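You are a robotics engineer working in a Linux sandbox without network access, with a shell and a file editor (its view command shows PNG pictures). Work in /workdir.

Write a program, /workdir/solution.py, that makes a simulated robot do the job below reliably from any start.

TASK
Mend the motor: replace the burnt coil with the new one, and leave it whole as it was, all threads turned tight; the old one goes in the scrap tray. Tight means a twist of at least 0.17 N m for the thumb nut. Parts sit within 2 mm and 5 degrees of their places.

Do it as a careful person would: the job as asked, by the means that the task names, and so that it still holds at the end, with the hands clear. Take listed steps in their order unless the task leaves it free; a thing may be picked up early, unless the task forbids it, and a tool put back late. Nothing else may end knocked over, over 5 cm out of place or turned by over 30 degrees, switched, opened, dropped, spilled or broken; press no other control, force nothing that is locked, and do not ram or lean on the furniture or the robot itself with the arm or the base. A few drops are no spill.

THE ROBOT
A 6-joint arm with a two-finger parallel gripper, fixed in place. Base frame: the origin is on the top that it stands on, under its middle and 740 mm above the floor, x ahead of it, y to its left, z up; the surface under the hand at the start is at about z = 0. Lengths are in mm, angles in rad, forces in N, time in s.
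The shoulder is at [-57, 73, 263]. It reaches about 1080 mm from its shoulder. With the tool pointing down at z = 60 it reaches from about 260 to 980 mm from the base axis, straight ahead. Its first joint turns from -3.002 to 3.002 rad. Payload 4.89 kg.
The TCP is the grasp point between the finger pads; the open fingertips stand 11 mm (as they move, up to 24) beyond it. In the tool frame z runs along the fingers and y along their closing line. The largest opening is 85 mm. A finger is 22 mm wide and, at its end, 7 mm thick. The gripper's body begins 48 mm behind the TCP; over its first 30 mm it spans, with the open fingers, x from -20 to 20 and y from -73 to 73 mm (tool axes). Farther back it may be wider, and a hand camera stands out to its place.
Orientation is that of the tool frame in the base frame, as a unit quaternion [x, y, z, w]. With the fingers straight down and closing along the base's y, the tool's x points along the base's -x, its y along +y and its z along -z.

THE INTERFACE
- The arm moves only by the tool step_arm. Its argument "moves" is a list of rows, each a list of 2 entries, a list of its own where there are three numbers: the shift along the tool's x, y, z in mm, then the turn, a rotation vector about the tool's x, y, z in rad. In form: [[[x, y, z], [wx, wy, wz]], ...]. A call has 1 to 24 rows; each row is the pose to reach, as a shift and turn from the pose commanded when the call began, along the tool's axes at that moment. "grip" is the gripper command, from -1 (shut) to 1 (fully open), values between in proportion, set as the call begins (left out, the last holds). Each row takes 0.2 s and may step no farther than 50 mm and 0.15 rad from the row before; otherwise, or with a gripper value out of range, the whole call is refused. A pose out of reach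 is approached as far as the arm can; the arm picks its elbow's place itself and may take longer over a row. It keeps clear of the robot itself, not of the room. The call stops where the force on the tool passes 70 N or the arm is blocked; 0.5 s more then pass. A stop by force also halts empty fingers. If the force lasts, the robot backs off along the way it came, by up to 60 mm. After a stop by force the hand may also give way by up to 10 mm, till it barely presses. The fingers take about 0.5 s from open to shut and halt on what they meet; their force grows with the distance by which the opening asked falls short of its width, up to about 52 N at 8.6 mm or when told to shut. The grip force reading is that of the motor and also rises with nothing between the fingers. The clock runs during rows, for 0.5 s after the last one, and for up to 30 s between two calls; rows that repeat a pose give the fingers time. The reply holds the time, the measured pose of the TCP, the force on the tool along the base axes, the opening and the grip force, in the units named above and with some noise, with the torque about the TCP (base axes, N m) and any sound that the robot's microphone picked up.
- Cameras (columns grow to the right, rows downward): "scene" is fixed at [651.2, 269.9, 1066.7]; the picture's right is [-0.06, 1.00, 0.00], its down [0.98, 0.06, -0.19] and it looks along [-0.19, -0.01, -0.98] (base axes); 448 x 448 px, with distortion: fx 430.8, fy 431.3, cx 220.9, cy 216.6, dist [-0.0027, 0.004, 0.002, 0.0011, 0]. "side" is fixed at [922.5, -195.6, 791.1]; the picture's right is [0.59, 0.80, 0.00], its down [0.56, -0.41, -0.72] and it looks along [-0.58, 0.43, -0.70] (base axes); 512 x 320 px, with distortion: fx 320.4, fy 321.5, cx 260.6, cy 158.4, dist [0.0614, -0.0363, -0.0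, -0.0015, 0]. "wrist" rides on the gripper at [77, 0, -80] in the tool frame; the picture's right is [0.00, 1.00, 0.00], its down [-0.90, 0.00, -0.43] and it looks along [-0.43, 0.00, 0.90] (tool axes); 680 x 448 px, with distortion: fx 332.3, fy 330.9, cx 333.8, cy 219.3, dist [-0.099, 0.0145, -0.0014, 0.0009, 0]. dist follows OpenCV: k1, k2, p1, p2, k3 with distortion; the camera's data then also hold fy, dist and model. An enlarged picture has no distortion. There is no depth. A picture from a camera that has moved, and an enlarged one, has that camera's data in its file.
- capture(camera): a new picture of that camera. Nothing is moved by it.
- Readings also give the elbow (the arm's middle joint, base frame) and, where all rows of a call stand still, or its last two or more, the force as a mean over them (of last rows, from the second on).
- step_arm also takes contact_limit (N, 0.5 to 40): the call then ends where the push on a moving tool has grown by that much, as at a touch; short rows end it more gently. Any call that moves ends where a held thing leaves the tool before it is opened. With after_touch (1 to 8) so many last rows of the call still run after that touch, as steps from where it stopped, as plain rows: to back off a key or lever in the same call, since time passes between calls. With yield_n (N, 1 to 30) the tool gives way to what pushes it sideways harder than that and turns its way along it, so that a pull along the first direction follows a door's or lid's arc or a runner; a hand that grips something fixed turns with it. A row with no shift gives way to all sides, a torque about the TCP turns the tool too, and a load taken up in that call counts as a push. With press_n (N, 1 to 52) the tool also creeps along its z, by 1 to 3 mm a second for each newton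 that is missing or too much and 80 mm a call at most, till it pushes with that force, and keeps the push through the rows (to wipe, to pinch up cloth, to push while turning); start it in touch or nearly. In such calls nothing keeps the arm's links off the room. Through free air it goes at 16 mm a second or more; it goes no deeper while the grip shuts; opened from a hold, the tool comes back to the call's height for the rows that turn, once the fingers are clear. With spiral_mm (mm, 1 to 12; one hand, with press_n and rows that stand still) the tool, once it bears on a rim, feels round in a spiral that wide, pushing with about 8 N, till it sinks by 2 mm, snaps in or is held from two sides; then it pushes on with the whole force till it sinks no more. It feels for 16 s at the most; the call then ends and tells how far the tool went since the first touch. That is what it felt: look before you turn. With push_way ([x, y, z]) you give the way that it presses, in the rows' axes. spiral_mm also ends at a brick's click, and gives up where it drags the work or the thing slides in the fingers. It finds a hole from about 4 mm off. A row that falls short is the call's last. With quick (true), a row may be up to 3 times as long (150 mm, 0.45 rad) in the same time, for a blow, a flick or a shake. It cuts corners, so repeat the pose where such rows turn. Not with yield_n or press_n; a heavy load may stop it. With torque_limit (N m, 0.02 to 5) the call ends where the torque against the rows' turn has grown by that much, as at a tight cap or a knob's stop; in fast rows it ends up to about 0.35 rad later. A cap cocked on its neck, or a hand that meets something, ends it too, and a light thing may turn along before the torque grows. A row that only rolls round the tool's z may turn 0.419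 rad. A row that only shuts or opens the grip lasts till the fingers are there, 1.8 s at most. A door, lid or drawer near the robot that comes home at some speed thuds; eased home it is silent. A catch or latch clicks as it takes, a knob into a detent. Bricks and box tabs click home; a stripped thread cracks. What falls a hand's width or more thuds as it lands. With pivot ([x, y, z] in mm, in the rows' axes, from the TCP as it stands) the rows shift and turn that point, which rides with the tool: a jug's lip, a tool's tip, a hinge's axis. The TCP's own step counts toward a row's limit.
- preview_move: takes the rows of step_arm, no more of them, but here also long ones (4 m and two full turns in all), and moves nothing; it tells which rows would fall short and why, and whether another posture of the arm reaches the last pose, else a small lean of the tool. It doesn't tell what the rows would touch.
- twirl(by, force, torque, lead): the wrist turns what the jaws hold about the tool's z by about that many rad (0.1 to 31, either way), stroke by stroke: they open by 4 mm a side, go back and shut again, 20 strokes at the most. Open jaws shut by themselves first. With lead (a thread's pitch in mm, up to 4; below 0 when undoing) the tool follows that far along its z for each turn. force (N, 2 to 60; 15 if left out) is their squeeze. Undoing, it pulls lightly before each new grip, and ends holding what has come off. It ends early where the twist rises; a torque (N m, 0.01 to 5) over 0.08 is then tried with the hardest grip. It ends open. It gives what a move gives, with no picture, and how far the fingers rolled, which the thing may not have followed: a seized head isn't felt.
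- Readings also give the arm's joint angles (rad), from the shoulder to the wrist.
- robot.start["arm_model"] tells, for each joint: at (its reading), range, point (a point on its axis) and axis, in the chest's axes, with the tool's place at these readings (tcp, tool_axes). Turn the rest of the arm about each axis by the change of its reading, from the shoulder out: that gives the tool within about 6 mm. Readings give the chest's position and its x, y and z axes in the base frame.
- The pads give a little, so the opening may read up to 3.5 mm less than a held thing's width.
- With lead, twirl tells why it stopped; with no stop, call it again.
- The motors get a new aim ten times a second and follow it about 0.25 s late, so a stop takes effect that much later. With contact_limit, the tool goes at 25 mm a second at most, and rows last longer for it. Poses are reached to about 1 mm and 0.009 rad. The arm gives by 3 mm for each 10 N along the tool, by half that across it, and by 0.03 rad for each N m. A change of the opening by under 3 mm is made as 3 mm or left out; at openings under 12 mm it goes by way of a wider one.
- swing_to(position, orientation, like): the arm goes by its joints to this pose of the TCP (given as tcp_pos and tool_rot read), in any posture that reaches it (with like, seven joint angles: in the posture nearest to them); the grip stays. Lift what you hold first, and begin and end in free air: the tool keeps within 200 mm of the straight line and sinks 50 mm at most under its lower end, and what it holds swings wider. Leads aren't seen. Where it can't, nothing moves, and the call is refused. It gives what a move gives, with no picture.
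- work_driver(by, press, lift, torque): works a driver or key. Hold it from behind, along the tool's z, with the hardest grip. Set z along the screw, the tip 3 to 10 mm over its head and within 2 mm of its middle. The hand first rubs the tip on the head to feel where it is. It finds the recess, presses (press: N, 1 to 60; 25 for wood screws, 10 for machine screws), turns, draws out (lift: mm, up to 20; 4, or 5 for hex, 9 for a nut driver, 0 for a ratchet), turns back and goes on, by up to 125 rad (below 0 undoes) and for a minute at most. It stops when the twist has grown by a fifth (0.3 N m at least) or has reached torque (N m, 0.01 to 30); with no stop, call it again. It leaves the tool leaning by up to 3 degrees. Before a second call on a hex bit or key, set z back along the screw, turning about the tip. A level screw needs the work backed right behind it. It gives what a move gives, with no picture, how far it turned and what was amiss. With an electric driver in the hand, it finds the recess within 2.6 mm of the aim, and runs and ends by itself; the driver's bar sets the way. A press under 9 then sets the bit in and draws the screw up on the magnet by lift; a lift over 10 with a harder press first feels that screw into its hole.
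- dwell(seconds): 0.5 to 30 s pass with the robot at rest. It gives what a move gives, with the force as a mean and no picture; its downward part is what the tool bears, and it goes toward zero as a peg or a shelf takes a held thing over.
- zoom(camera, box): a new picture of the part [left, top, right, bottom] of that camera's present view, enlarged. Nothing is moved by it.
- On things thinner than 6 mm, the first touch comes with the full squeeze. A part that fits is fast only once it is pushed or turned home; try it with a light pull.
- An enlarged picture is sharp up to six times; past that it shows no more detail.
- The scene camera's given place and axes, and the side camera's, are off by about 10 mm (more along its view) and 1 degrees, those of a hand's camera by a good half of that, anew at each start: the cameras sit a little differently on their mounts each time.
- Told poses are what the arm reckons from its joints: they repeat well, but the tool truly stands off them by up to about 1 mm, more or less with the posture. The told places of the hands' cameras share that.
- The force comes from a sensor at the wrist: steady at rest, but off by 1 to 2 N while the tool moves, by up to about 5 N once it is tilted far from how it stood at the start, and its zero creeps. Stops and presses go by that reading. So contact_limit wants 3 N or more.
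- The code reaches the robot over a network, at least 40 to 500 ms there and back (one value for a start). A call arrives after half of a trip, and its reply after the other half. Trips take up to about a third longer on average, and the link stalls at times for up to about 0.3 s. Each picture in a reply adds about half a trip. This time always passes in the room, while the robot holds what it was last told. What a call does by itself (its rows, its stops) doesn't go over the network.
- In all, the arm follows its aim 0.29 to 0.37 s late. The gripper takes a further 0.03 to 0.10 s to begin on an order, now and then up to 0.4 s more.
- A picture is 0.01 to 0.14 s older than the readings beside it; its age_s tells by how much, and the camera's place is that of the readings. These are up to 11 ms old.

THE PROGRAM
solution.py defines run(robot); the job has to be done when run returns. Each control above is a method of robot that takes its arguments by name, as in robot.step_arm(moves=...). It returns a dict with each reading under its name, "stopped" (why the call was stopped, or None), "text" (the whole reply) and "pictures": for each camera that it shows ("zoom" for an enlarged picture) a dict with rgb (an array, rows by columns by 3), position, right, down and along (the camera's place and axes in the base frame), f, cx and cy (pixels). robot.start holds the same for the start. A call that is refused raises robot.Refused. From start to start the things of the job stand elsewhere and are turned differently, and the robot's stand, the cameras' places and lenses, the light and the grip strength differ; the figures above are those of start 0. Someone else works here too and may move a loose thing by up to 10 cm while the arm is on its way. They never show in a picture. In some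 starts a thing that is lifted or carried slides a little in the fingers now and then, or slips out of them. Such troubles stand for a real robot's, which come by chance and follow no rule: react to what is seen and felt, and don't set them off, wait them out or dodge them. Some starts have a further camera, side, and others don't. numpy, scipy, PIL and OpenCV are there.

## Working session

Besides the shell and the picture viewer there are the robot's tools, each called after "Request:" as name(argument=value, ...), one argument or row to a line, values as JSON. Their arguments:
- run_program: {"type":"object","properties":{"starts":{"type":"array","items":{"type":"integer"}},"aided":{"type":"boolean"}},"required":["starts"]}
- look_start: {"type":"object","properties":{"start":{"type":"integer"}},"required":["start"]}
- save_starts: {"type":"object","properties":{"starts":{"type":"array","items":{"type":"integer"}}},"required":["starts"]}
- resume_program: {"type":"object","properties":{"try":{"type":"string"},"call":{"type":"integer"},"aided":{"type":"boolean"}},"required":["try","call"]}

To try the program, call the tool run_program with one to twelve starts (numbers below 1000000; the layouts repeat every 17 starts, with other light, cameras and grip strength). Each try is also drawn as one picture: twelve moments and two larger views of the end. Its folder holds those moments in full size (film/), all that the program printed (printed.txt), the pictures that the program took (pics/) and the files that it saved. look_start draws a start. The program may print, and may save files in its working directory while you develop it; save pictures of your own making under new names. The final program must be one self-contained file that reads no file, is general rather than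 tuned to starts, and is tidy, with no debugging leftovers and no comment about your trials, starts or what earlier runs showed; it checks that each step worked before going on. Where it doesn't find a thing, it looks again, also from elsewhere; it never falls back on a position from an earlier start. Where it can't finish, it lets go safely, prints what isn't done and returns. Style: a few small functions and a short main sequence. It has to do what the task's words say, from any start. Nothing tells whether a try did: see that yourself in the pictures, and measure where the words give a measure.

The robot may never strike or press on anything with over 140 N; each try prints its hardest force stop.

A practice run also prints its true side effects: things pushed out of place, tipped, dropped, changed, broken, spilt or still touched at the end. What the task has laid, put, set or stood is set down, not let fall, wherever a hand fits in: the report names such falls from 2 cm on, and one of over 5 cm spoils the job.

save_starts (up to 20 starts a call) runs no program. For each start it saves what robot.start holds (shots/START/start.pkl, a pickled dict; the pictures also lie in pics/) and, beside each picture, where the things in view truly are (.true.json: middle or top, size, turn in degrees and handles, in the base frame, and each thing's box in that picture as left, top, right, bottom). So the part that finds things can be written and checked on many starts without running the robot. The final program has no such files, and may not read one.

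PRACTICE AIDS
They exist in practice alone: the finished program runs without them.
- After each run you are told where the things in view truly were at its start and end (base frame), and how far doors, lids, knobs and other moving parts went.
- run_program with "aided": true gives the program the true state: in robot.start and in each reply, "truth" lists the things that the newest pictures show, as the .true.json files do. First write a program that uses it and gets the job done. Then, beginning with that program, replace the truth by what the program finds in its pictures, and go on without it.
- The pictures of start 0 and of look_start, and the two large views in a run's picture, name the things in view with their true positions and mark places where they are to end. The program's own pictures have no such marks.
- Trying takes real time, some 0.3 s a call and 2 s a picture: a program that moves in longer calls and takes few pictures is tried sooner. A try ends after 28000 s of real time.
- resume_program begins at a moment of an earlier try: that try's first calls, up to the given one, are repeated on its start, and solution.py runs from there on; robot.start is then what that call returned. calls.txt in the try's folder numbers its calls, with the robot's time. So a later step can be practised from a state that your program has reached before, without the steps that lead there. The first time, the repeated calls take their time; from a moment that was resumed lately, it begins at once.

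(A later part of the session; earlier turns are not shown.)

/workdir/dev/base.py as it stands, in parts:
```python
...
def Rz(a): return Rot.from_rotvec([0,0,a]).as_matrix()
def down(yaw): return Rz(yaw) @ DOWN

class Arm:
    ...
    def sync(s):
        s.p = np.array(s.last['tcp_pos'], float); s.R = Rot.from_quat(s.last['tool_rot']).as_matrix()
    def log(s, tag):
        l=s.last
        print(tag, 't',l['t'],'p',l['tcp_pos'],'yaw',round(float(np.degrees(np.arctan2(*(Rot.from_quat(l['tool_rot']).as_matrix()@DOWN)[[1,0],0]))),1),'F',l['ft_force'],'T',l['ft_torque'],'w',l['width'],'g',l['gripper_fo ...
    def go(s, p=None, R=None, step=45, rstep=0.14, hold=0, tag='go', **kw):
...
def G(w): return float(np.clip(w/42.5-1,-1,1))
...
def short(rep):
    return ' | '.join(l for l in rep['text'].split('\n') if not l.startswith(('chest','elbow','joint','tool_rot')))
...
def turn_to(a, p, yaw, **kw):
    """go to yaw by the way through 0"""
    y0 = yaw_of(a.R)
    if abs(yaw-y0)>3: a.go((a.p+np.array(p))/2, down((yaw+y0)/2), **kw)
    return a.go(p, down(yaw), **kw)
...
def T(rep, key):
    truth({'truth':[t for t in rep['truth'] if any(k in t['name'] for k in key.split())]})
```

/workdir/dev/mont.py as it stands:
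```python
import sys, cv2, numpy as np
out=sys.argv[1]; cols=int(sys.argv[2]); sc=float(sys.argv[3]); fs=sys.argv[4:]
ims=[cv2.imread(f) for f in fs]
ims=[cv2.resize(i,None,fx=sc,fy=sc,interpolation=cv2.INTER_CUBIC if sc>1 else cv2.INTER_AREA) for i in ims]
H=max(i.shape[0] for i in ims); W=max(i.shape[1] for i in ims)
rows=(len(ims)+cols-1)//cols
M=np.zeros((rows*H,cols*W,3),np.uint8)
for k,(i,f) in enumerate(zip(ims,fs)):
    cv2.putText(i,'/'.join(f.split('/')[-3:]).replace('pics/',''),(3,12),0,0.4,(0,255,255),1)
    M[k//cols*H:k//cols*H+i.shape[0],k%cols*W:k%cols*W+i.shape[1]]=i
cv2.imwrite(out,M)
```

Request:
resume_program(
  try="runs/009_start10",
  call=168,
  aided=true,
)

```text
start 10: the program ran to its end; ended at 765 s after 28 calls; force stops 0; side effects: none; picture: runs/010_start10/film.png
truly, at the start (base frame, mm): new coil middle [682.0, 119.0, 20.0], turned -68.0 degrees; motor cover middle [500.0, 150.0, 81.0], turned 0.0 degrees; thumb nut middle [454.0, 150.0, 93.0], turned 0.0 degrees; thumb nut middle [546.0, 150.0, 93.0], turned 0.0 degrees; fan propeller middle [499.0, 164.0, 134.0], turned 0.0 degrees; burnt coil middle [500.0, 150.0, 58.0], turned 0.0 degrees; motor scrap top [883.0, 229.0, 4.0], turned -18.0 degrees; fan motor leaflet middle [499.0, 453.0, 133.0], turned 8.0 degrees
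truly, at the end (base frame, mm): motor rotor middle [500.0, 150.0, 86.0], turned 0.0 degrees; new coil middle [499.0, 150.0, 58.0], turned -69.0 degrees; motor cover middle [500.0, 150.0, 81.0], turned 0.0 degrees; thumb nut middle [546.0, 150.0, 95.0], turned 130.0 degrees; thumb nut middle [490.0, 37.0, 8.0], turned -35.0 degrees; fan propeller middle [429.0, -27.0, 18.0], turned 0.0 degrees; burnt coil middle [883.0, 229.0, 24.0], turned 0.0 degrees; motor scrap top [883.0, 229.0, 4.0], turned -18.0 degrees; rotor stand middle [690.0, 260.0, 8.0], turned 0.0 degrees; fan motor leaflet middle [499.0, 453.0, 133.0], turned 8.0 degrees; scrap tray middle [883.0, 229.0, 13.0], turned -18.0 degrees; pivot block middle [360.0, -170.0, 15.0], turned -14.0 degrees; washer rest middle [860.0, -90.0, 7.0], turned -9.0 degrees
, 25.0, 16.0] yaw -35.0 tilt 0 [0.0, 16.0]
t: 698.0 | tcp_pos: [546.3, 150.4, 125.1] | ft_force: [0.5, -0.4, -0.3] | mean force: [0.51, -0.58, -0.35] | ft_torque: [0.08, 0.08, -0.01] | width: 36.7 | gripper_force: 0.0 | fingers rolled: 15.184 | strokes: 6
   T thumb nut [546.0, 150.0, 96.0] [25.0, 25.0, 16.0] yaw -129.0 tilt 0 [88.0, 104.0]
   T thumb nut [490.0, 37.0, 8.0] [25.0, 25.0, 16.0] yaw -35.0 tilt 0 [0.0, 16.0]
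t: 746.6 | tcp_pos: [546.2, 150.3, 127.0] | ft_force: [0.6, -0.6, 0.1] | mean force: [0.69, -0.34, 0.31] | ft_torque: [0.07, 0.11, -0.02] | width: 0.0 | gripper_force: 47.0 | fingers rolled: 7.592 | strokes: 4 | stopped: the grip shut on nothing
   T thumb nut [546.0, 150.0, 95.0] [25.0, 25.0, 16.0] yaw 129.0 tilt 0 [87.0, 103.0]
   T thumb nut [490.0, 37.0, 8.0] [25.0, 25.0, 16.0] yaw -35.0 tilt 0 [0.0, 16.0]
rest t 748.4 p [546.2, 150.3, 127.0] yaw -10.1 F [0.3, -0.4, 0.0] T [0.05, 0.07, -0.02] w 0.0 g 47.3 stop None []
grip t 749.9 p [546.2, 150.3, 127.0] yaw -10.1 F [0.4, -0.4, 0.2] T [0.04, 0.1, -0.02] w 0.0 g 47.1 stop None []
twist t 751.3 p [546.2, 150.3, 127.0] yaw -11.1 F [1.1, -0.3, -0.1] T [0.03, 0.18, -0.02] w 0.0 g 46.9 stop None []
twist t 752.6 p [546.2, 150.3, 127.0] yaw -12.3 F [0.9, -0.1, -0.2] T [0.01, 0.13, -0.02] w 0.0 g 47.4 stop None []
twist t 754.0 p [546.2, 150.3, 127.0] yaw -13.4 F [0.5, 0.0, -0.2] T [0.01, 0.08, -0.02] w 0.0 g 46.9 stop None []
twist t 755.3 p [546.2, 150.3, 127.0] yaw -14.6 F [0.5, -0.3, -0.6] T [0.06, 0.07, -0.03] w 0.0 g 47.9 stop None []
twist t 756.6 p [546.1, 150.3, 127.0] yaw -15.7 F [0.6, -0.1, -0.2] T [0.03, 0.1, -0.01] w 0.0 g 47.7 stop None []
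twist t 758.0 p [546.1, 150.3, 127.0] yaw -16.9 F [0.5, -0.4, 0.0] T [0.05, 0.07, -0.03] w 0.0 g 46.8 stop None []
twist t 759.4 p [546.1, 150.3, 127.0] yaw -17.9 F [0.8, -0.4, -0.4] T [0.06, 0.14, -0.01] w 0.0 g 46.7 stop None []
twist t 760.7 p [546.1, 150.3, 127.0] yaw -19.2 F [0.7, -0.6, -0.2] T [0.11, 0.1, -0.02] w 0.0 g 47.0 stop None []
twist t 762.0 p [546.1, 150.3, 127.0] yaw -20.3 F [0.8, -0.3, 0.3] T [0.05, 0.14, -0.04] w 0.0 g 47.5 stop None []
twist t 763.4 p [546.1, 150.3, 127.0] yaw -21.6 F [0.6, -0.1, -0.1] T [0.03, 0.09, -0.03] w 0.0 g 47.6 stop None []
   T thumb nut [546.0, 150.0, 95.0] [25.0, 25.0, 16.0] yaw 129.0 tilt 0 [87.0, 103.0]
   T thumb nut [490.0, 37.0, 8.0] [25.0, 25.0, 16.0] yaw -35.0 tilt 0 [0.0, 16.0]
rest t 765.4 p [546.1, 150.3, 126.9] yaw -21.6 F [0.6, -0.2, 0.1] T [0.04, 0.1, 0.0] w 40.1 g 0.1 stop None []
```

```bash
cd /workdir; R=runs/010_start10; P=$R/pics; cat $R/printed.txt | cut -c1-150 | head -14; python3 dev/mont.py v/a.png 3 0.8 $(ls $P/*.png | tail -n 5); cat $R/calls.txt | tail -29 | tr '\n' ';'
```

```text
go t 623.2 p [546.5, 150.3, 202.9] yaw -0.2 F [0.7, -0.1, -0.8] T [0.03, 0.09, -0.02] w 40.1 g 0.0 stop None []
go t 625.1 p [580.1, -40.2, 200.3] yaw -0.2 F [-0.1, -0.1, -0.4] T [0.0, 0.0, -0.03] w 40.1 g 0.0 stop None []
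go t 626.6 p [580.1, -40.4, 30.5] yaw 0.3 F [0.9, -0.4, -0.3] T [0.05, 0.13, 0.0] w 40.1 g 0.0 stop None []
grip t 628.1 p [579.7, -40.4, 30.5] yaw 0.3 F [0.6, -0.7, 0.1] T [0.07, 0.11, -0.01] w 24.7 g 58.8 stop None []
go t 629.6 p [579.5, -39.3, 200.8] yaw 0.3 F [0.0, -0.4, -0.9] T [0.05, 0.02, 0.0] w 24.7 g 59.2 stop None []
go t 631.5 p [544.9, 150.7, 199.2] yaw 0.5 F [0.5, -0.3, -0.9] T [0.04, 0.08, -0.02] w 24.7 g 59.0 stop None []
go t 632.7 p [546.0, 149.7, 140.0] yaw -0.2 F [0.4, 0.0, -0.1] T [-0.02, 0.07, -0.03] w 24.7 g 59.0 stop None []
   T thumb nut [547.0, 150.0, 118.0] [25.0, 25.0, 16.0] yaw 4.0 tilt 1 [109.0, 126.0]
   T thumb nut [490.0, 37.0, 8.0] [25.0, 25.0, 16.0] yaw -35.0 tilt 0 [0.0, 16.0]
nut t 635.7 p [546.4, 149.9, 128.1] yaw -0.2 F [0.4, 0.3, 0.1] T [-0.02, 0.11, -0.02] w 24.7 g 58.9 stop stopped in row 11: the force on the tool chan
   T thumb nut [547.0, 150.0, 106.0] [25.0, 25.0, 16.0] yaw 4.0 tilt 1 [98.0, 114.0]
   T thumb nut [490.0, 37.0, 8.0] [25.0, 25.0, 16.0] yaw -35.0 tilt 0 [0.0, 16.0]
t: 698.0 | tcp_pos: [546.3, 150.4, 125.1] | ft_force: [0.5, -0.4, -0.3] | mean force: [0.51, -0.58, -0.35] | ft_torque: [0.08, 0.08, -0.01] | width: 3
   T thumb nut [546.0, 150.0, 96.0] [25.0, 25.0, 16.0] yaw -129.0 tilt 0 [88.0, 104.0]
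168 622.0 s capture;169 623.2 s step_arm;170 625.1 s step_arm;171 626.6 s step_arm;172 628.1 s step_arm;173 629.6 s step_arm;174 631.5 s step_arm;175 632.7 s step_arm;176 632.8 s capture;177 635.7 s step_arm;178 635.9 s capture;179 698.0 s twirl;180 698.2 s capture;181 746.6 s twirl;182 746.8 s capture;183 748.4 s step_arm;184 749.9 s step_arm;185 751.3 s step_arm;186 752.6 s step_arm;187 754.0 s step_arm;188 755.3 s step_arm;189 756.6 s step_arm;190 758.0 s step_arm;191 759.4 s step_arm;192 760.7 s step_arm;193 762.0 s step_arm;194 763.4 s step_arm;195 763.5 s capture;196 765.4 s step_arm;
```

View /workdir/v/a.png

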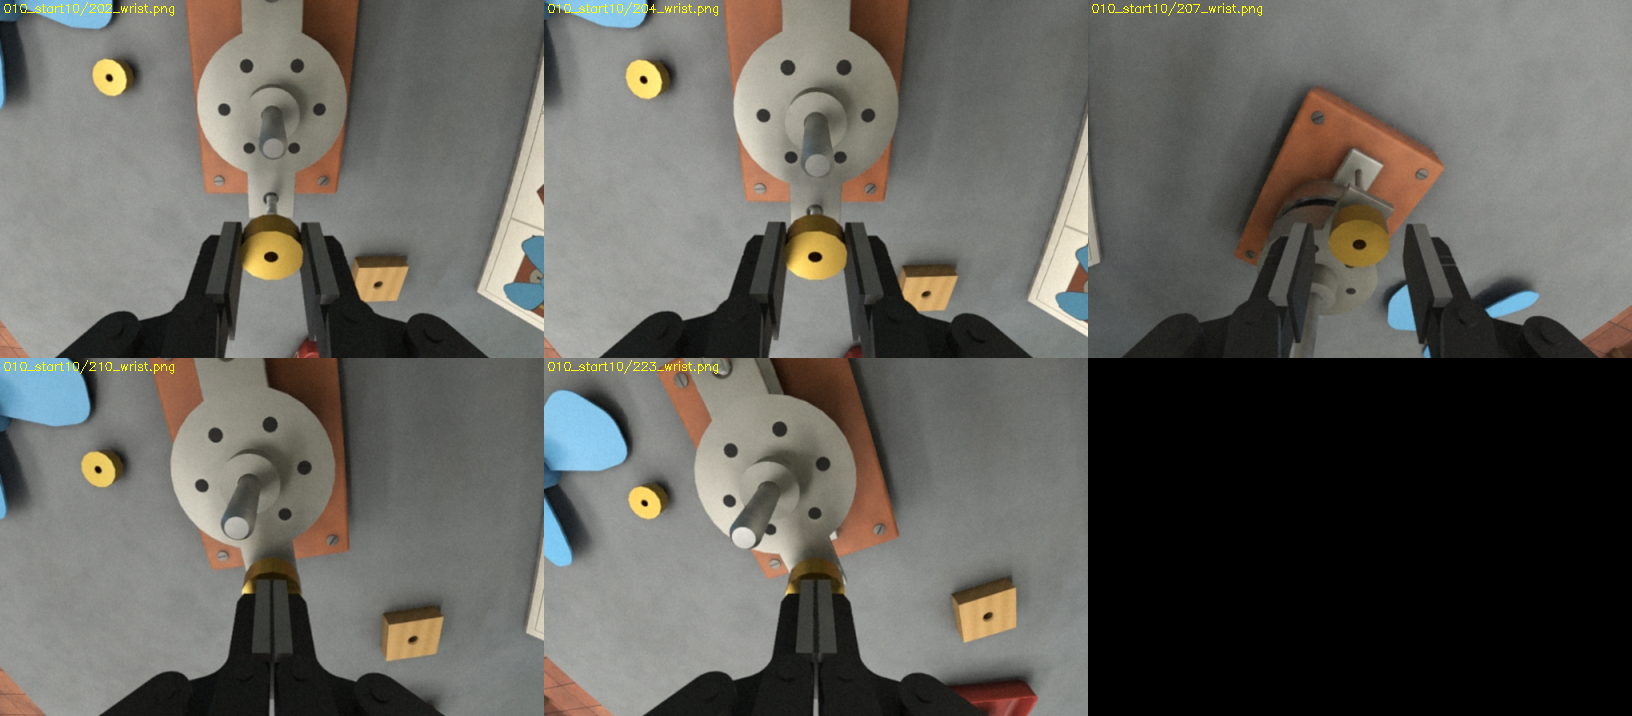

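```bash
cd /workdir && cat > dev/ex10.py <<'EOF'
def run(robot):
    a = Arm(robot)
    M = np.array([545.6,150,0.])
    for off in ([0,0],[-0.7,0],[-1.4,0],[0.7,0],[1.4,0],[0,1],[0,-1],[2.5,0],[0,2.5],[-2.5,-2]):
        P = M+[off[0],off[1],0]
        print('---',off)
        a.go(P+[0,0,133], down(0), tag='above')
        a.go(P+[0,0,116], step=1.5, contact_limit=4, tag='nut')
        if a.last['tcp_pos'][2]>123:
            r = robot.step_arm(moves=[[[0,0,0],[0,0,0]]]*3, press_n=6, spiral_mm=4); print(short(r)); a.last=r; a.sync()
        a.go(a.p+[0,0,15], step=4, tag='up')
        a.sync()
    T(robot.capture(camera='wrist'),'nut')
    for k in range(6):
        a.go(tag='still')
    for k in range(8):
        a.go(a.p+[0.2,0,0], tag='x+.2')
    for k in range(8):
        a.go(a.p+[0,0.2,0], tag='y+.2')
    for k in range(8):
        a.go(a.p+[-0.2,0,0], tag='x-.2')
EOF
cat dev/base.py dev/ex10.py > solution.py
```

```text
(no output)
```

Request:
resume_program(
  try="runs/010_start10",
  call=176,
  aided=true,
)

```text
start 10: the program ran to its end; ended at 742 s after 69 calls; force stops 0; side effects: motor nut0 is still touched; picture: runs/011_start10/film.png
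truly, at the start (base frame, mm): new coil middle [682.0, 119.0, 20.0], turned -68.0 degrees; motor cover middle [500.0, 150.0, 81.0], turned 0.0 degrees; thumb nut middle [454.0, 150.0, 93.0], turned 0.0 degrees; thumb nut middle [546.0, 150.0, 93.0], turned 0.0 degrees; fan propeller middle [499.0, 164.0, 134.0], turned 0.0 degrees; burnt coil middle [500.0, 150.0, 58.0], turned 0.0 degrees; motor scrap top [883.0, 229.0, 4.0], turned -18.0 degrees; fan motor leaflet middle [499.0, 453.0, 133.0], turned 8.0 degrees
truly, at the end (base frame, mm): motor rotor middle [500.0, 150.0, 86.0], turned 0.0 degrees; new coil middle [499.0, 150.0, 58.0], turned -69.0 degrees; motor cover middle [500.0, 150.0, 81.0], turned 0.0 degrees; thumb nut middle [546.0, 151.0, 112.0], turned 22.0 degrees; thumb nut middle [490.0, 37.0, 8.0], turned -35.0 degrees; fan propeller middle [429.0, -27.0, 18.0], turned 0.0 degrees; burnt coil middle [883.0, 229.0, 24.0], turned 0.0 degrees; motor scrap top [883.0, 229.0, 4.0], turned -18.0 degrees; rotor stand middle [690.0, 260.0, 8.0], turned 0.0 degrees; fan motor leaflet middle [499.0, 453.0, 133.0], turned 8.0 degrees; scrap tray middle [883.0, 229.0, 13.0], turned -18.0 degrees; pivot block middle [360.0, -170.0, 15.0], turned -14.0 degrees; washer rest middle [860.0, -90.0, 7.0], turned -9.0 degrees
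4.5, 150.0, 136.7] yaw -0.0 F [0.3, 0.1, -1.2] T [-0.01, 0.04, -0.01] w 23.3 g 58.6 stop None []
x+.2 t 723.3 p [545.3, 150.7, 136.8] yaw -0.0 F [0.3, 0.0, -1.0] T [0.01, 0.04, -0.03] w 23.3 g 58.9 stop None []
x+.2 t 724.3 p [545.3, 150.7, 136.9] yaw -0.0 F [0.2, -0.1, -1.2] T [0.01, 0.02, -0.03] w 23.3 g 58.9 stop None []
x+.2 t 725.3 p [545.3, 150.7, 136.9] yaw -0.0 F [0.4, 0.1, -0.7] T [-0.01, 0.07, -0.03] w 23.3 g 58.7 stop None []
x+.2 t 726.2 p [546.0, 149.8, 136.4] yaw -0.0 F [0.2, -0.2, -0.7] T [0.04, 0.05, -0.03] w 23.3 g 58.7 stop None []
x+.2 t 727.2 p [546.0, 149.9, 136.4] yaw -0.0 F [0.3, -0.2, -0.7] T [0.05, 0.06, -0.04] w 23.3 g 58.5 stop None []
y+.2 t 728.1 p [546.0, 149.9, 136.4] yaw -0.0 F [0.2, 0.0, -0.6] T [0.0, 0.04, -0.02] w 23.3 g 58.6 stop None []
y+.2 t 729.0 p [546.4, 151.1, 136.2] yaw -0.0 F [0.9, -0.1, -0.6] T [0.02, 0.15, -0.03] w 23.3 g 59.0 stop None []
y+.2 t 730.0 p [546.5, 151.0, 136.3] yaw -0.0 F [0.7, 0.0, -0.6] T [0.02, 0.11, -0.01] w 23.3 g 58.8 stop None []
y+.2 t 730.9 p [546.5, 151.0, 136.3] yaw -0.0 F [0.5, 0.1, -0.5] T [-0.02, 0.08, -0.01] w 23.3 g 59.1 stop None []
y+.2 t 731.9 p [546.5, 151.0, 136.3] yaw -0.0 F [0.7, -0.1, -0.7] T [0.01, 0.1, -0.01] w 23.3 g 58.6 stop None []
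y+.2 t 732.8 p [546.5, 151.0, 136.3] yaw -0.0 F [0.4, 0.0, -0.5] T [0.01, 0.08, -0.02] w 23.3 g 59.2 stop None []
y+.2 t 733.7 p [546.5, 151.0, 136.3] yaw -0.0 F [0.7, 0.1, -0.3] T [-0.01, 0.1, -0.02] w 23.3 g 58.7 stop None []
y+.2 t 734.7 p [546.1, 152.1, 136.3] yaw -0.0 F [0.6, -0.1, -0.7] T [0.03, 0.11, -0.03] w 23.3 g 59.0 stop None []
x-.2 t 735.6 p [546.2, 152.0, 136.3] yaw -0.0 F [0.5, -0.1, -0.7] T [0.02, 0.1, -0.02] w 23.3 g 58.5 stop None []
x-.2 t 736.6 p [546.2, 152.0, 136.3] yaw -0.0 F [0.5, -0.1, -0.6] T [0.02, 0.1, -0.02] w 23.3 g 58.7 stop None []
x-.2 t 737.5 p [546.1, 152.0, 136.3] yaw -0.0 F [0.6, 0.0, -0.6] T [0.0, 0.11, -0.02] w 23.3 g 59.0 stop None []
x-.2 t 738.5 p [546.2, 152.0, 136.3] yaw -0.0 F [0.6, 0.0, -0.9] T [0.01, 0.11, -0.02] w 23.3 g 58.4 stop None []
x-.2 t 739.4 p [545.2, 151.6, 136.2] yaw -0.0 F [0.7, -0.3, -0.6] T [0.05, 0.11, -0.02] w 23.3 g 58.4 stop None []
x-.2 t 740.4 p [545.1, 151.6, 136.1] yaw -0.0 F [0.8, -0.1, -0.7] T [0.04, 0.12, -0.02] w 23.3 g 59.0 stop None []
x-.2 t 741.3 p [545.1, 151.6, 136.1] yaw -0.0 F [0.9, -0.2, -0.7] T [0.05, 0.13, -0.02] w 23.3 g 58.7 stop None []
x-.2 t 742.2 p [545.1, 151.6, 136.1] yaw -0.0 F [0.8, -0.1, -0.8] T [0.01, 0.13, -0.03] w 23.3 g 58.6 stop None []
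```

```bash
cd /workdir; R=runs/011_start10; cat $R/printed.txt | sed 's/stop stopped.*/STOP/; s/ stop None \[\]//' | cut -c1-330
```

```text
--- [0, 0]
above t 633.9 p [545.8, 149.7, 133.2] yaw -0.2 F [0.0, -0.6, -0.1] T [0.11, 0.01, -0.02] w 24.5 g 58.7
nut t 635.6 p [545.9, 149.9, 127.6] yaw -0.2 F [0.4, 0.1, -0.4] T [-0.02, 0.12, -0.02] w 24.5 g 59.1 STOP
t: 640.3 | tcp_pos: [544.8, 150.3, 120.0] | ft_force: [0.7, -0.9, 0.2] | mean force: [-0.43, -0.02, 4.0] | ft_torque: [0.09, 0.06, -0.23] | width: 23.5 | gripper_force: 58.7 | the tool went since the first touch: [-0.6, 0.1, -0.1] | stopped in row 3: it sank and bears again, or is held from two sides; the commanded pose is now t
up t 641.8 p [544.8, 150.2, 134.7] yaw -4.2 F [0.2, 0.0, -0.9] T [-0.01, 0.03, -0.01] w 23.3 g 59.3
--- [-0.7, 0]
above t 642.8 p [545.0, 150.4, 133.5] yaw -0.2 F [0.4, -0.1, -0.6] T [0.04, 0.06, -0.03] w 23.3 g 58.9
nut t 645.6 p [545.0, 150.0, 120.1] yaw -0.3 F [0.4, -0.1, -0.1] T [0.02, 0.04, -0.06] w 23.3 g 59.2 STOP
up t 647.1 p [545.1, 150.1, 135.4] yaw -0.3 F [0.1, -0.2, -1.0] T [0.01, 0.04, -0.01] w 23.3 g 58.4
--- [-1.4, 0]
above t 648.1 p [544.1, 149.7, 133.3] yaw 0.2 F [0.4, 0.0, -1.0] T [0.01, 0.08, -0.03] w 23.3 g 58.5
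nut t 650.9 p [544.7, 150.0, 120.6] yaw 0.1 F [1.1, -0.3, -0.3] T [0.05, 0.09, -0.05] w 23.3 g 58.8 STOP
up t 652.4 p [543.9, 149.6, 136.3] yaw 0.2 F [0.5, 0.2, -0.7] T [-0.02, 0.05, -0.02] w 23.3 g 58.5
--- [0.7, 0]
above t 653.4 p [546.1, 150.6, 132.4] yaw 0.2 F [0.4, -0.1, -0.4] T [0.03, 0.07, -0.01] w 23.3 g 59.1
nut t 655.2 p [546.0, 150.5, 128.4] yaw 0.2 F [0.3, -0.4, 0.3] T [0.03, 0.1, -0.01] w 23.3 g 58.3 STOP
t: 658.5 | tcp_pos: [545.0, 150.0, 120.6] | ft_force: [0.7, -0.6, -0.4] | mean force: [-1.77, -0.95, 3.28] | ft_torque: [0.11, 0.08, -0.04] | width: 23.3 | gripper_force: 59.0 | the tool went since the first touch: [-1.0, -0.5, -7.7] | stopped in row 3: it sank and bears again, or is held from two sides; the commanded pose is no
up t 660.0 p [544.9, 150.1, 135.8] yaw 0.0 F [0.1, 0.1, -1.3] T [-0.02, 0.01, -0.01] w 23.3 g 59.0
--- [1.4, 0]
above t 661.0 p [547.1, 149.8, 132.9] yaw -0.0 F [0.1, -0.2, -0.9] T [0.03, 0.01, 0.0] w 23.3 g 58.6
nut t 662.6 p [546.8, 150.2, 129.5] yaw -0.0 F [0.2, -0.3, -0.2] T [0.03, 0.08, -0.04] w 23.3 g 59.0 STOP
t: 667.3 | tcp_pos: [545.0, 150.3, 120.7] | ft_force: [0.6, 0.2, 0.0] | mean force: [-2.23, 0.09, 3.53] | ft_torque: [-0.02, 0.16, -0.06] | width: 23.3 | gripper_force: 58.8 | the tool went since the first touch: [-1.3, 0.0, -8.3] | stopped in row 3: it sank and bears again, or is held from two sides; the commanded pose is now t
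up t 668.9 p [545.0, 150.2, 135.5] yaw -0.0 F [0.5, -0.7, -1.2] T [0.1, 0.08, -0.01] w 23.3 g 58.6
--- [0, 1]
above t 669.8 p [545.9, 150.8, 133.1] yaw -0.0 F [0.7, -0.5, -1.4] T [0.06, 0.12, -0.01] w 23.3 g 58.9
nut t 671.6 p [545.8, 150.5, 127.9] yaw -0.0 F [-0.1, -0.5, -0.7] T [0.07, -0.02, -0.03] w 23.3 g 58.9 STOP
t: 677.5 | tcp_pos: [545.3, 150.2, 120.8] | ft_force: [0.6, -0.1, -0.3] | mean force: [-0.58, -0.25, 4.36] | ft_torque: [0.01, 0.16, 0.0] | width: 23.3 | gripper_force: 58.9 | the tool went since the first touch: [-0.1, -0.1, 0.0] | stopped in row 3: it sank and bears again, or is held from two sides; the commanded pose is now t
up t 679.0 p [545.3, 150.2, 136.0] yaw -0.7 F [0.2, -0.1, -1.1] T [0.0, 0.05, -0.02] w 23.3 g 59.0
--- [0, -1]
above t 679.9 p [545.9, 149.0, 132.3] yaw 0.0 F [0.4, -0.4, -0.6] T [0.04, 0.08, -0.02] w 23.3 g 58.5
nut t 681.6 p [545.7, 149.5, 128.3] yaw 0.0 F [0.4, 0.6, -1.2] T [0.0, 0.07, -0.01] w 23.3 g 58.9 STOP
t: 686.4 | tcp_pos: [545.3, 150.4, 121.0] | ft_force: [0.2, -0.3, -0.2] | mean force: [0.0, 1.56, 3.95] | ft_torque: [0.01, -0.01, -0.05] | width: 23.3 | gripper_force: 58.3 | the tool went since the first touch: [-0.1, 0.2, -0.1] | stopped in row 3: it sank and bears again, or is held from two sides; the commanded pose is now t
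up t 688.0 p [545.4, 150.5, 136.1] yaw -0.0 F [0.5, -0.3, -0.6] T [0.05, 0.09, -0.02] w 23.3 g 58.5
--- [2.5, 0]
above t 688.9 p [548.2, 149.7, 132.9] yaw -0.0 F [0.1, -0.6, -0.8] T [0.08, 0.03, 0.01] w 23.3 g 58.9
nut t 690.5 p [548.4, 149.7, 130.2] yaw -0.0 F [0.5, -0.1, -0.2] T [0.01, 0.05, -0.02] w 23.3 g 58.5 STOP
t: 695.3 | tcp_pos: [545.2, 150.4, 121.1] | ft_force: [0.2, -0.5, 0.3] | mean force: [-0.2, -0.36, 3.81] | ft_torque: [0.08, 0.03, -0.03] | width: 23.3 | gripper_force: 59.0 | the tool went since the first touch: [-3.1, 0.6, -9.3] | stopped in row 3: it sank and bears again, or is held from two sides; the commanded pose is now t
up t 696.9 p [545.1, 150.5, 135.8] yaw -0.0 F [0.4, -0.5, -1.1] T [0.09, 0.06, -0.01] w 23.3 g 58.4
--- [0, 2.5]
above t 697.8 p [545.7, 152.2, 133.3] yaw -0.0 F [0.5, -0.2, -0.9] T [0.03, 0.08, -0.02] w 23.3 g 59.1
nut t 699.6 p [545.8, 151.6, 129.5] yaw -0.0 F [0.4, -0.4, -0.2] T [-0.02, 0.1, 0.0] w 23.3 g 58.7 STOP
t: 703.9 | tcp_pos: [545.1, 150.3, 121.1] | ft_force: [1.3, -0.6, 0.7] | mean force: [-0.27, -1.35, 4.05] | ft_torque: [0.05, 0.09, 0.0] | width: 23.3 | gripper_force: 58.3 | the tool went since the first touch: [-0.7, -1.4, -8.4] | stopped in row 3: it sank and bears again, or is held from two sides; the commanded pose is now t
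up t 705.5 p [544.8, 150.3, 136.3] yaw -0.0 F [0.3, -0.2, -1.1] T [0.03, 0.05, -0.03] w 23.3 g 58.9
--- [-2.5, -2]
above t 706.4 p [543.4, 148.7, 133.1] yaw -0.0 F [0.9, 0.0, -1.1] T [0.02, 0.15, -0.01] w 23.3 g 58.6
nut t 708.1 p [544.2, 148.6, 130.0] yaw -0.0 F [0.4, 0.1, 0.4] T [0.04, 0.04, -0.01] w 23.3 g 58.2 STOP
t: 712.2 | tcp_pos: [544.7, 150.0, 121.4] | ft_force: [1.0, -0.3, 0.1] | mean force: [1.91, 1.47, 3.81] | ft_torque: [0.07, 0.05, 0.01] | width: 23.3 | gripper_force: 58.9 | the tool went since the first touch: [0.8, 1.6, -8.2] | stopped in row 3: it sank and bears again, or is held from two sides; the commanded pose is now the 
up t 713.7 p [544.6, 150.0, 136.9] yaw -0.0 F [0.5, -0.1, -1.5] T [0.03, 0.07, -0.01] w 23.3 g 59.0
   T thumb nut [546.0, 150.0, 113.0] [25.0, 25.0, 16.0] yaw 22.0 tilt 0 [105.0, 121.0]
   T thumb nut [490.0, 37.0, 8.0] [25.0, 25.0, 16.0] yaw -35.0 tilt 0 [0.0, 16.0]
still t 714.9 p [544.5, 150.0, 136.7] yaw -0.0 F [0.2, 0.0, -1.4] T [0.02, 0.02, -0.01] w 23.3 g 58.8
still t 715.8 p [544.5, 150.0, 136.7] yaw -0.0 F [0.3, -0.1, -1.2] T [0.02, 0.04, -0.02] w 23.3 g 58.9
still t 716.8 p [544.5, 150.0, 136.7] yaw -0.0 F [0.3, -0.1, -1.5] T [0.04, 0.04, -0.02] w 23.3 g 58.2
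still t 717.7 p [544.5, 150.0, 136.7] yaw -0.0 F [0.2, 0.2, -1.2] T [-0.03, 0.03, 0.0] w 23.3 g 58.3
still t 718.6 p [544.5, 150.0, 136.7] yaw -0.0 F [0.4, 0.2, -1.3] T [-0.02, 0.06, -0.01] w 23.3 g 59.0
still t 719.6 p [544.5, 150.0, 136.7] yaw -0.0 F [0.2, 0.1, -1.4] T [-0.01, 0.04, -0.01] w 23.3 g 58.6
x+.2 t 720.5 p [544.5, 150.0, 136.7] yaw -0.0 F [0.2, 0.4, -1.4] T [-0.05, 0.03, -0.01] w 23.3 g 58.7
x+.2 t 721.5 p [544.5, 150.0, 136.7] yaw -0.0 F [0.1, 0.2, -1.0] T [-0.02, 0.0, -0.01] w 23.3 g 58.6
x+.2 t 722.4 p [544.5, 150.0, 136.7] yaw -0.0 F [0.3, 0.1, -1.2] T [-0.01, 0.04, -0.01] w 23.3 g 58.6
x+.2 t 723.3 p [545.3, 150.7, 136.8] yaw -0.0 F [0.3, 0.0, -1.0] T [0.01, 0.04, -0.03] w 23.3 g 58.9
x+.2 t 724.3 p [545.3, 150.7, 136.9] yaw -0.0 F [0.2, -0.1, -1.2] T [0.01, 0.02, -0.03] w 23.3 g 58.9
x+.2 t 725.3 p [545.3, 150.7, 136.9] yaw -0.0 F [0.4, 0.1, -0.7] T [-0.01, 0.07, -0.03] w 23.3 g 58.7
x+.2 t 726.2 p [546.0, 149.8, 136.4] yaw -0.0 F [0.2, -0.2, -0.7] T [0.04, 0.05, -0.03] w 23.3 g 58.7
x+.2 t 727.2 p [546.0, 149.9, 136.4] yaw -0.0 F [0.3, -0.2, -0.7] T [0.05, 0.06, -0.04] w 23.3 g 58.5
y+.2 t 728.1 p [546.0, 149.9, 136.4] yaw -0.0 F [0.2, 0.0, -0.6] T [0.0, 0.04, -0.02] w 23.3 g 58.6
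y+.2 t 729.0 p [546.4, 151.1, 136.2] yaw -0.0 F [0.9, -0.1, -0.6] T [0.02, 0.15, -0.03] w 23.3 g 59.0
y+.2 t 730.0 p [546.5, 151.0, 136.3] yaw -0.0 F [0.7, 0.0, -0.6] T [0.02, 0.11, -0.01] w 23.3 g 58.8
y+.2 t 730.9 p [546.5, 151.0, 136.3] yaw -0.0 F [0.5, 0.1, -0.5] T [-0.02, 0.08, -0.01] w 23.3 g 59.1
y+.2 t 731.9 p [546.5, 151.0, 136.3] yaw -0.0 F [0.7, -0.1, -0.7] T [0.01, 0.1, -0.01] w 23.3 g 58.6
y+.2 t 732.8 p [546.5, 151.0, 136.3] yaw -0.0 F [0.4, 0.0, -0.5] T [0.01, 0.08, -0.02] w 23.3 g 59.2
y+.2 t 733.7 p [546.5, 151.0, 136.3] yaw -0.0 F [0.7, 0.1, -0.3] T [-0.01, 0.1, -0.02] w 23.3 g 58.7
y+.2 t 734.7 p [546.1, 152.1, 136.3] yaw -0.0 F [0.6, -0.1, -0.7] T [0.03, 0.11, -0.03] w 23.3 g 59.0
x-.2 t 735.6 p [546.2, 152.0, 136.3] yaw -0.0 F [0.5, -0.1, -0.7] T [0.02, 0.1, -0.02] w 23.3 g 58.5
x-.2 t 736.6 p [546.2, 152.0, 136.3] yaw -0.0 F [0.5, -0.1, -0.6] T [0.02, 0.1, -0.02] w 23.3 g 58.7
x-.2 t 737.5 p [546.1, 152.0, 136.3] yaw -0.0 F [0.6, 0.0, -0.6] T [0.0, 0.11, -0.02] w 23.3 g 59.0
x-.2 t 738.5 p [546.2, 152.0, 136.3] yaw -0.0 F [0.6, 0.0, -0.9] T [0.01, 0.11, -0.02] w 23.3 g 58.4
x-.2 t 739.4 p [545.2, 151.6, 136.2] yaw -0.0 F [0.7, -0.3, -0.6] T [0.05, 0.11, -0.02] w 23.3 g 58.4
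x-.2 t 740.4 p [545.1, 151.6, 136.1] yaw -0.0 F [0.8, -0.1, -0.7] T [0.04, 0.12, -0.02] w 23.3 g 59.0
x-.2 t 741.3 p [545.1, 151.6, 136.1] yaw -0.0 F [0.9, -0.2, -0.7] T [0.05, 0.13, -0.02] w 23.3 g 58.7
x-.2 t 742.2 p [545.1, 151.6, 136.1] yaw -0.0 F [0.8, -0.1, -0.8] T [0.01, 0.13, -0.03] w 23.3 g 58.6
```

```bash
cd /workdir && tail -1 runs/011_start10/calls.txt; cat > dev/ex11.py <<'EOF'
def put_nut(a, P):
    robot=a.r
    a.go(P+[0,0,133], down(0), tag='above')
    a.go(P+[0,0,116], step=1.5, contact_limit=4, tag='nut')
    if a.last['tcp_pos'][2]>123:
        r = robot.step_arm(moves=[[[0,0,0],[0,0,0]]]*3, press_n=6, spiral_mm=4); print(short(r)); a.last=r; a.sync()
def twist_test(a):
    a.go(hold=3, tag='rest'); t0=a.last['ft_torque'][2]
    a.go(grip=-1, hold=3, tag='grip')
    for k in range(10):
        a.go(R=a.R@Rz(0.03), hold=2, tag='twist')
        if abs(a.last['ft_torque'][2]-t0)>0.26: break
    T(a.r.capture(camera='wrist'),'nut')
    a.go(grip=G(40), hold=3, tag='rest')
def run(robot):
    a = Arm(robot)
    M = np.array([500,150,0.])
    put_nut(a, M+[45.3,0,0])
    for k in range(5):
        r = robot.twirl(by=31, lead=0.8, force=30, torque=0.25); print(short(r)); a.last=r; a.sync()
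        T(robot.capture(camera='wrist'),'nut')
        if r['stopped']: break
    twist_test(a)
    a.go(a.p+[0,0,80]); a.sync()
    turn_to(a, [490,37,200], 0); a.sync()
    a.go([490,37,30.5], down(0))
    a.go(grip=-1, hold=2, tag='grip')
    a.go([490,37,200])
    a.go(M+[-46,0,200]); a.sync()
    put_nut(a, M+[-46,0,0])
    # own strokes
    P=a.p.copy()
    for s in range(8):
        a.go(grip=G(36), hold=1, tag='open')
        room=[float(x) for x in a.last['text'].split("tool's z of: [")[1].split(']')[0].split(',')]
        print(room)
        back = min(room)+0.15
        n=int(np.ceil(abs(back)/0.41))
        a.last=robot.step_arm(moves=[[[0,0,0],[0,0,back*k/n]] for k in range(1,n+1)]); a.log('back'); a.R=a.R@Rz(back)
        a.go(grip=G(20), hold=1, tag='shut')
        room=[float(x) for x in a.last['text'].split("tool's z of: [")[1].split(']')[0].split(',')]
        fw=max(room)-0.15
        n=int(np.ceil(abs(fw)/0.3))
        a.last=robot.step_arm(moves=[[[0,0,0.8*fw/6.283*k/n],[0,0,fw*k/n]] for k in range(1,n+1)], torque_limit=0.1); a.log('fwd'); print(fw, a.last['stopped'])
        a.sync()
        T(robot.capture(camera='wrist'),'nut')
        if a.last['stopped']: break
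    for k in range(15):
        a.go(R=a.R@Rz(0.04), hold=2, tag='twist', grip=-1)
        if abs(a.last['ft_torque'][2])>0.3: break
    T(robot.capture(camera='wrist'),'nut')
    a.go(grip=G(40), hold=3, tag='rest')
    a.go(a.p+[0,0,90]); a.sync()
    turn_to(a, [430,-40,230], 0); a.sync()
    T(robot.capture(camera='wrist'),'nut prop')
EOF
cat dev/base.py dev/ex11.py > solution.py
```

```text
245 742.2 s step_arm
```

Request:
resume_program(
  try="runs/010_start10",
  call=176,
  aided=true,
)

```text
start 10: the program ran to its end; ended at 969 s after 84 calls; force stops 1, the hardest at 73 N; side effects: none; picture: runs/012_start10/film.png
truly, at the start (base frame, mm): new coil middle [682.0, 119.0, 20.0], turned -68.0 degrees; motor cover middle [500.0, 150.0, 81.0], turned 0.0 degrees; thumb nut middle [454.0, 150.0, 93.0], turned 0.0 degrees; thumb nut middle [546.0, 150.0, 93.0], turned 0.0 degrees; fan propeller middle [499.0, 164.0, 134.0], turned 0.0 degrees; burnt coil middle [500.0, 150.0, 58.0], turned 0.0 degrees; motor scrap top [883.0, 229.0, 4.0], turned -18.0 degrees; fan motor leaflet middle [499.0, 453.0, 133.0], turned 8.0 degrees
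truly, at the end (base frame, mm): motor rotor middle [501.0, 150.0, 86.0], turned -6.0 degrees; new coil middle [500.0, 150.0, 58.0], turned -69.0 degrees; motor cover middle [501.0, 150.0, 83.0], turned 0.0 degrees; thumb nut middle [546.0, 150.0, 92.0], turned -46.0 degrees; thumb nut middle [454.0, 150.0, 99.0], turned -65.0 degrees; fan propeller middle [429.0, -27.0, 18.0], turned 0.0 degrees; burnt coil middle [883.0, 229.0, 24.0], turned 0.0 degrees; motor scrap top [883.0, 229.0, 4.0], turned -18.0 degrees; pivot block middle [360.0, -170.0, 15.0], turned -14.0 degrees
F [0.6, 0.0, -0.7] T [-0.03, 0.08, -0.02] w 23.3 g 56.1 stop None []
twist t 943.5 p [454.1, 150.2, 116.1] yaw -168.7 F [1.0, -0.6, -0.7] T [0.1, 0.15, -0.03] w 23.3 g 55.8 stop None []
twist t 944.8 p [454.2, 150.2, 116.1] yaw -171.5 F [0.5, -0.1, -0.3] T [0.02, 0.08, -0.02] w 23.3 g 56.3 stop None []
twist t 946.1 p [454.2, 149.8, 115.8] yaw -173.0 F [2.1, 3.6, 1.5] T [0.15, 0.11, -0.02] w 23.3 g 56.4 stop None []
twist t 947.5 p [454.1, 149.6, 115.8] yaw -173.5 F [1.5, 6.7, -0.4] T [0.18, 0.16, -0.03] w 23.3 g 56.3 stop None []
twist t 948.8 p [454.2, 149.3, 115.9] yaw -173.9 F [1.2, 15.2, -0.2] T [0.36, 0.01, -0.01] w 23.3 g 56.0 stop None []
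twist t 950.3 p [454.3, 148.9, 116.3] yaw -174.6 F [0.1, 26.2, 2.2] T [0.47, 0.0, -0.03] w 23.3 g 56.1 stop None []
twist t 951.6 p [454.3, 148.5, 116.4] yaw -175.2 F [1.2, 33.7, 1.6] T [0.6, -0.02, -0.02] w 23.3 g 56.0 stop None []
twist t 953.0 p [454.2, 148.1, 116.2] yaw -175.8 F [1.8, 41.6, 1.6] T [0.7, -0.1, -0.02] w 23.3 g 55.9 stop None []
twist t 954.3 p [454.1, 147.8, 116.3] yaw -176.2 F [3.2, 50.2, 1.0] T [0.84, -0.02, -0.01] w 23.3 g 55.9 stop None []
twist t 955.6 p [454.0, 147.5, 116.5] yaw -176.9 F [4.4, 56.8, 0.9] T [0.99, -0.04, -0.05] w 23.3 g 57.4 stop None []
twist t 957.0 p [454.0, 147.3, 116.6] yaw -177.7 F [5.0, 63.8, 1.0] T [1.18, -0.04, -0.04] w 23.3 g 56.4 stop None []
twist t 958.0 p [454.1, 147.8, 116.7] yaw -177.8 F [1.0, 5.8, -0.4] T [0.04, 0.06, 0.0] w 23.3 g 56.7 stop stopped in row 2: the force on the tool passed its limit at 73 N (the readings are from after the stop); the commanded pose is now the measured one []
   T thumb nut [546.0, 150.0, 92.0] [25.0, 25.0, 16.0] yaw -46.0 tilt 0 [84.0, 100.0]
   T thumb nut [454.0, 149.0, 100.0] [25.0, 25.0, 16.0] yaw -64.0 tilt 8 [90.0, 109.0]
rest t 960.8 p [454.1, 147.9, 116.6] yaw -177.8 F [0.7, 0.2, -0.4] T [-0.01, 0.11, -0.01] w 39.6 g 0.0 stop None []
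go t 962.0 p [454.1, 146.3, 206.2] yaw -177.9 F [0.8, 0.3, -0.7] T [-0.02, 0.1, 0.01] w 39.6 g 0.1 stop None []
go t 965.2 p [442.1, 53.6, 218.7] yaw -89.0 F [1.0, -0.2, -0.7] T [0.05, 0.18, -0.01] w 39.6 g 0.1 stop None []
go t 968.4 p [430.3, -39.7, 230.6] yaw -0.2 F [0.6, -0.2, -0.4] T [0.02, 0.1, -0.01] w 39.6 g 0.1 stop None []
   T thumb nut [546.0, 150.0, 92.0] [25.0, 25.0, 16.0] yaw -46.0 tilt 0 [84.0, 100.0]
   T thumb nut [454.0, 150.0, 99.0] [25.0, 25.0, 16.0] yaw -65.0 tilt 5 [90.0, 108.0]
   T fan propeller [429.0, -27.0, 18.0] [161.0, 149.0, 36.0] yaw 0.0 tilt 0 [0.0, 36.0]
```

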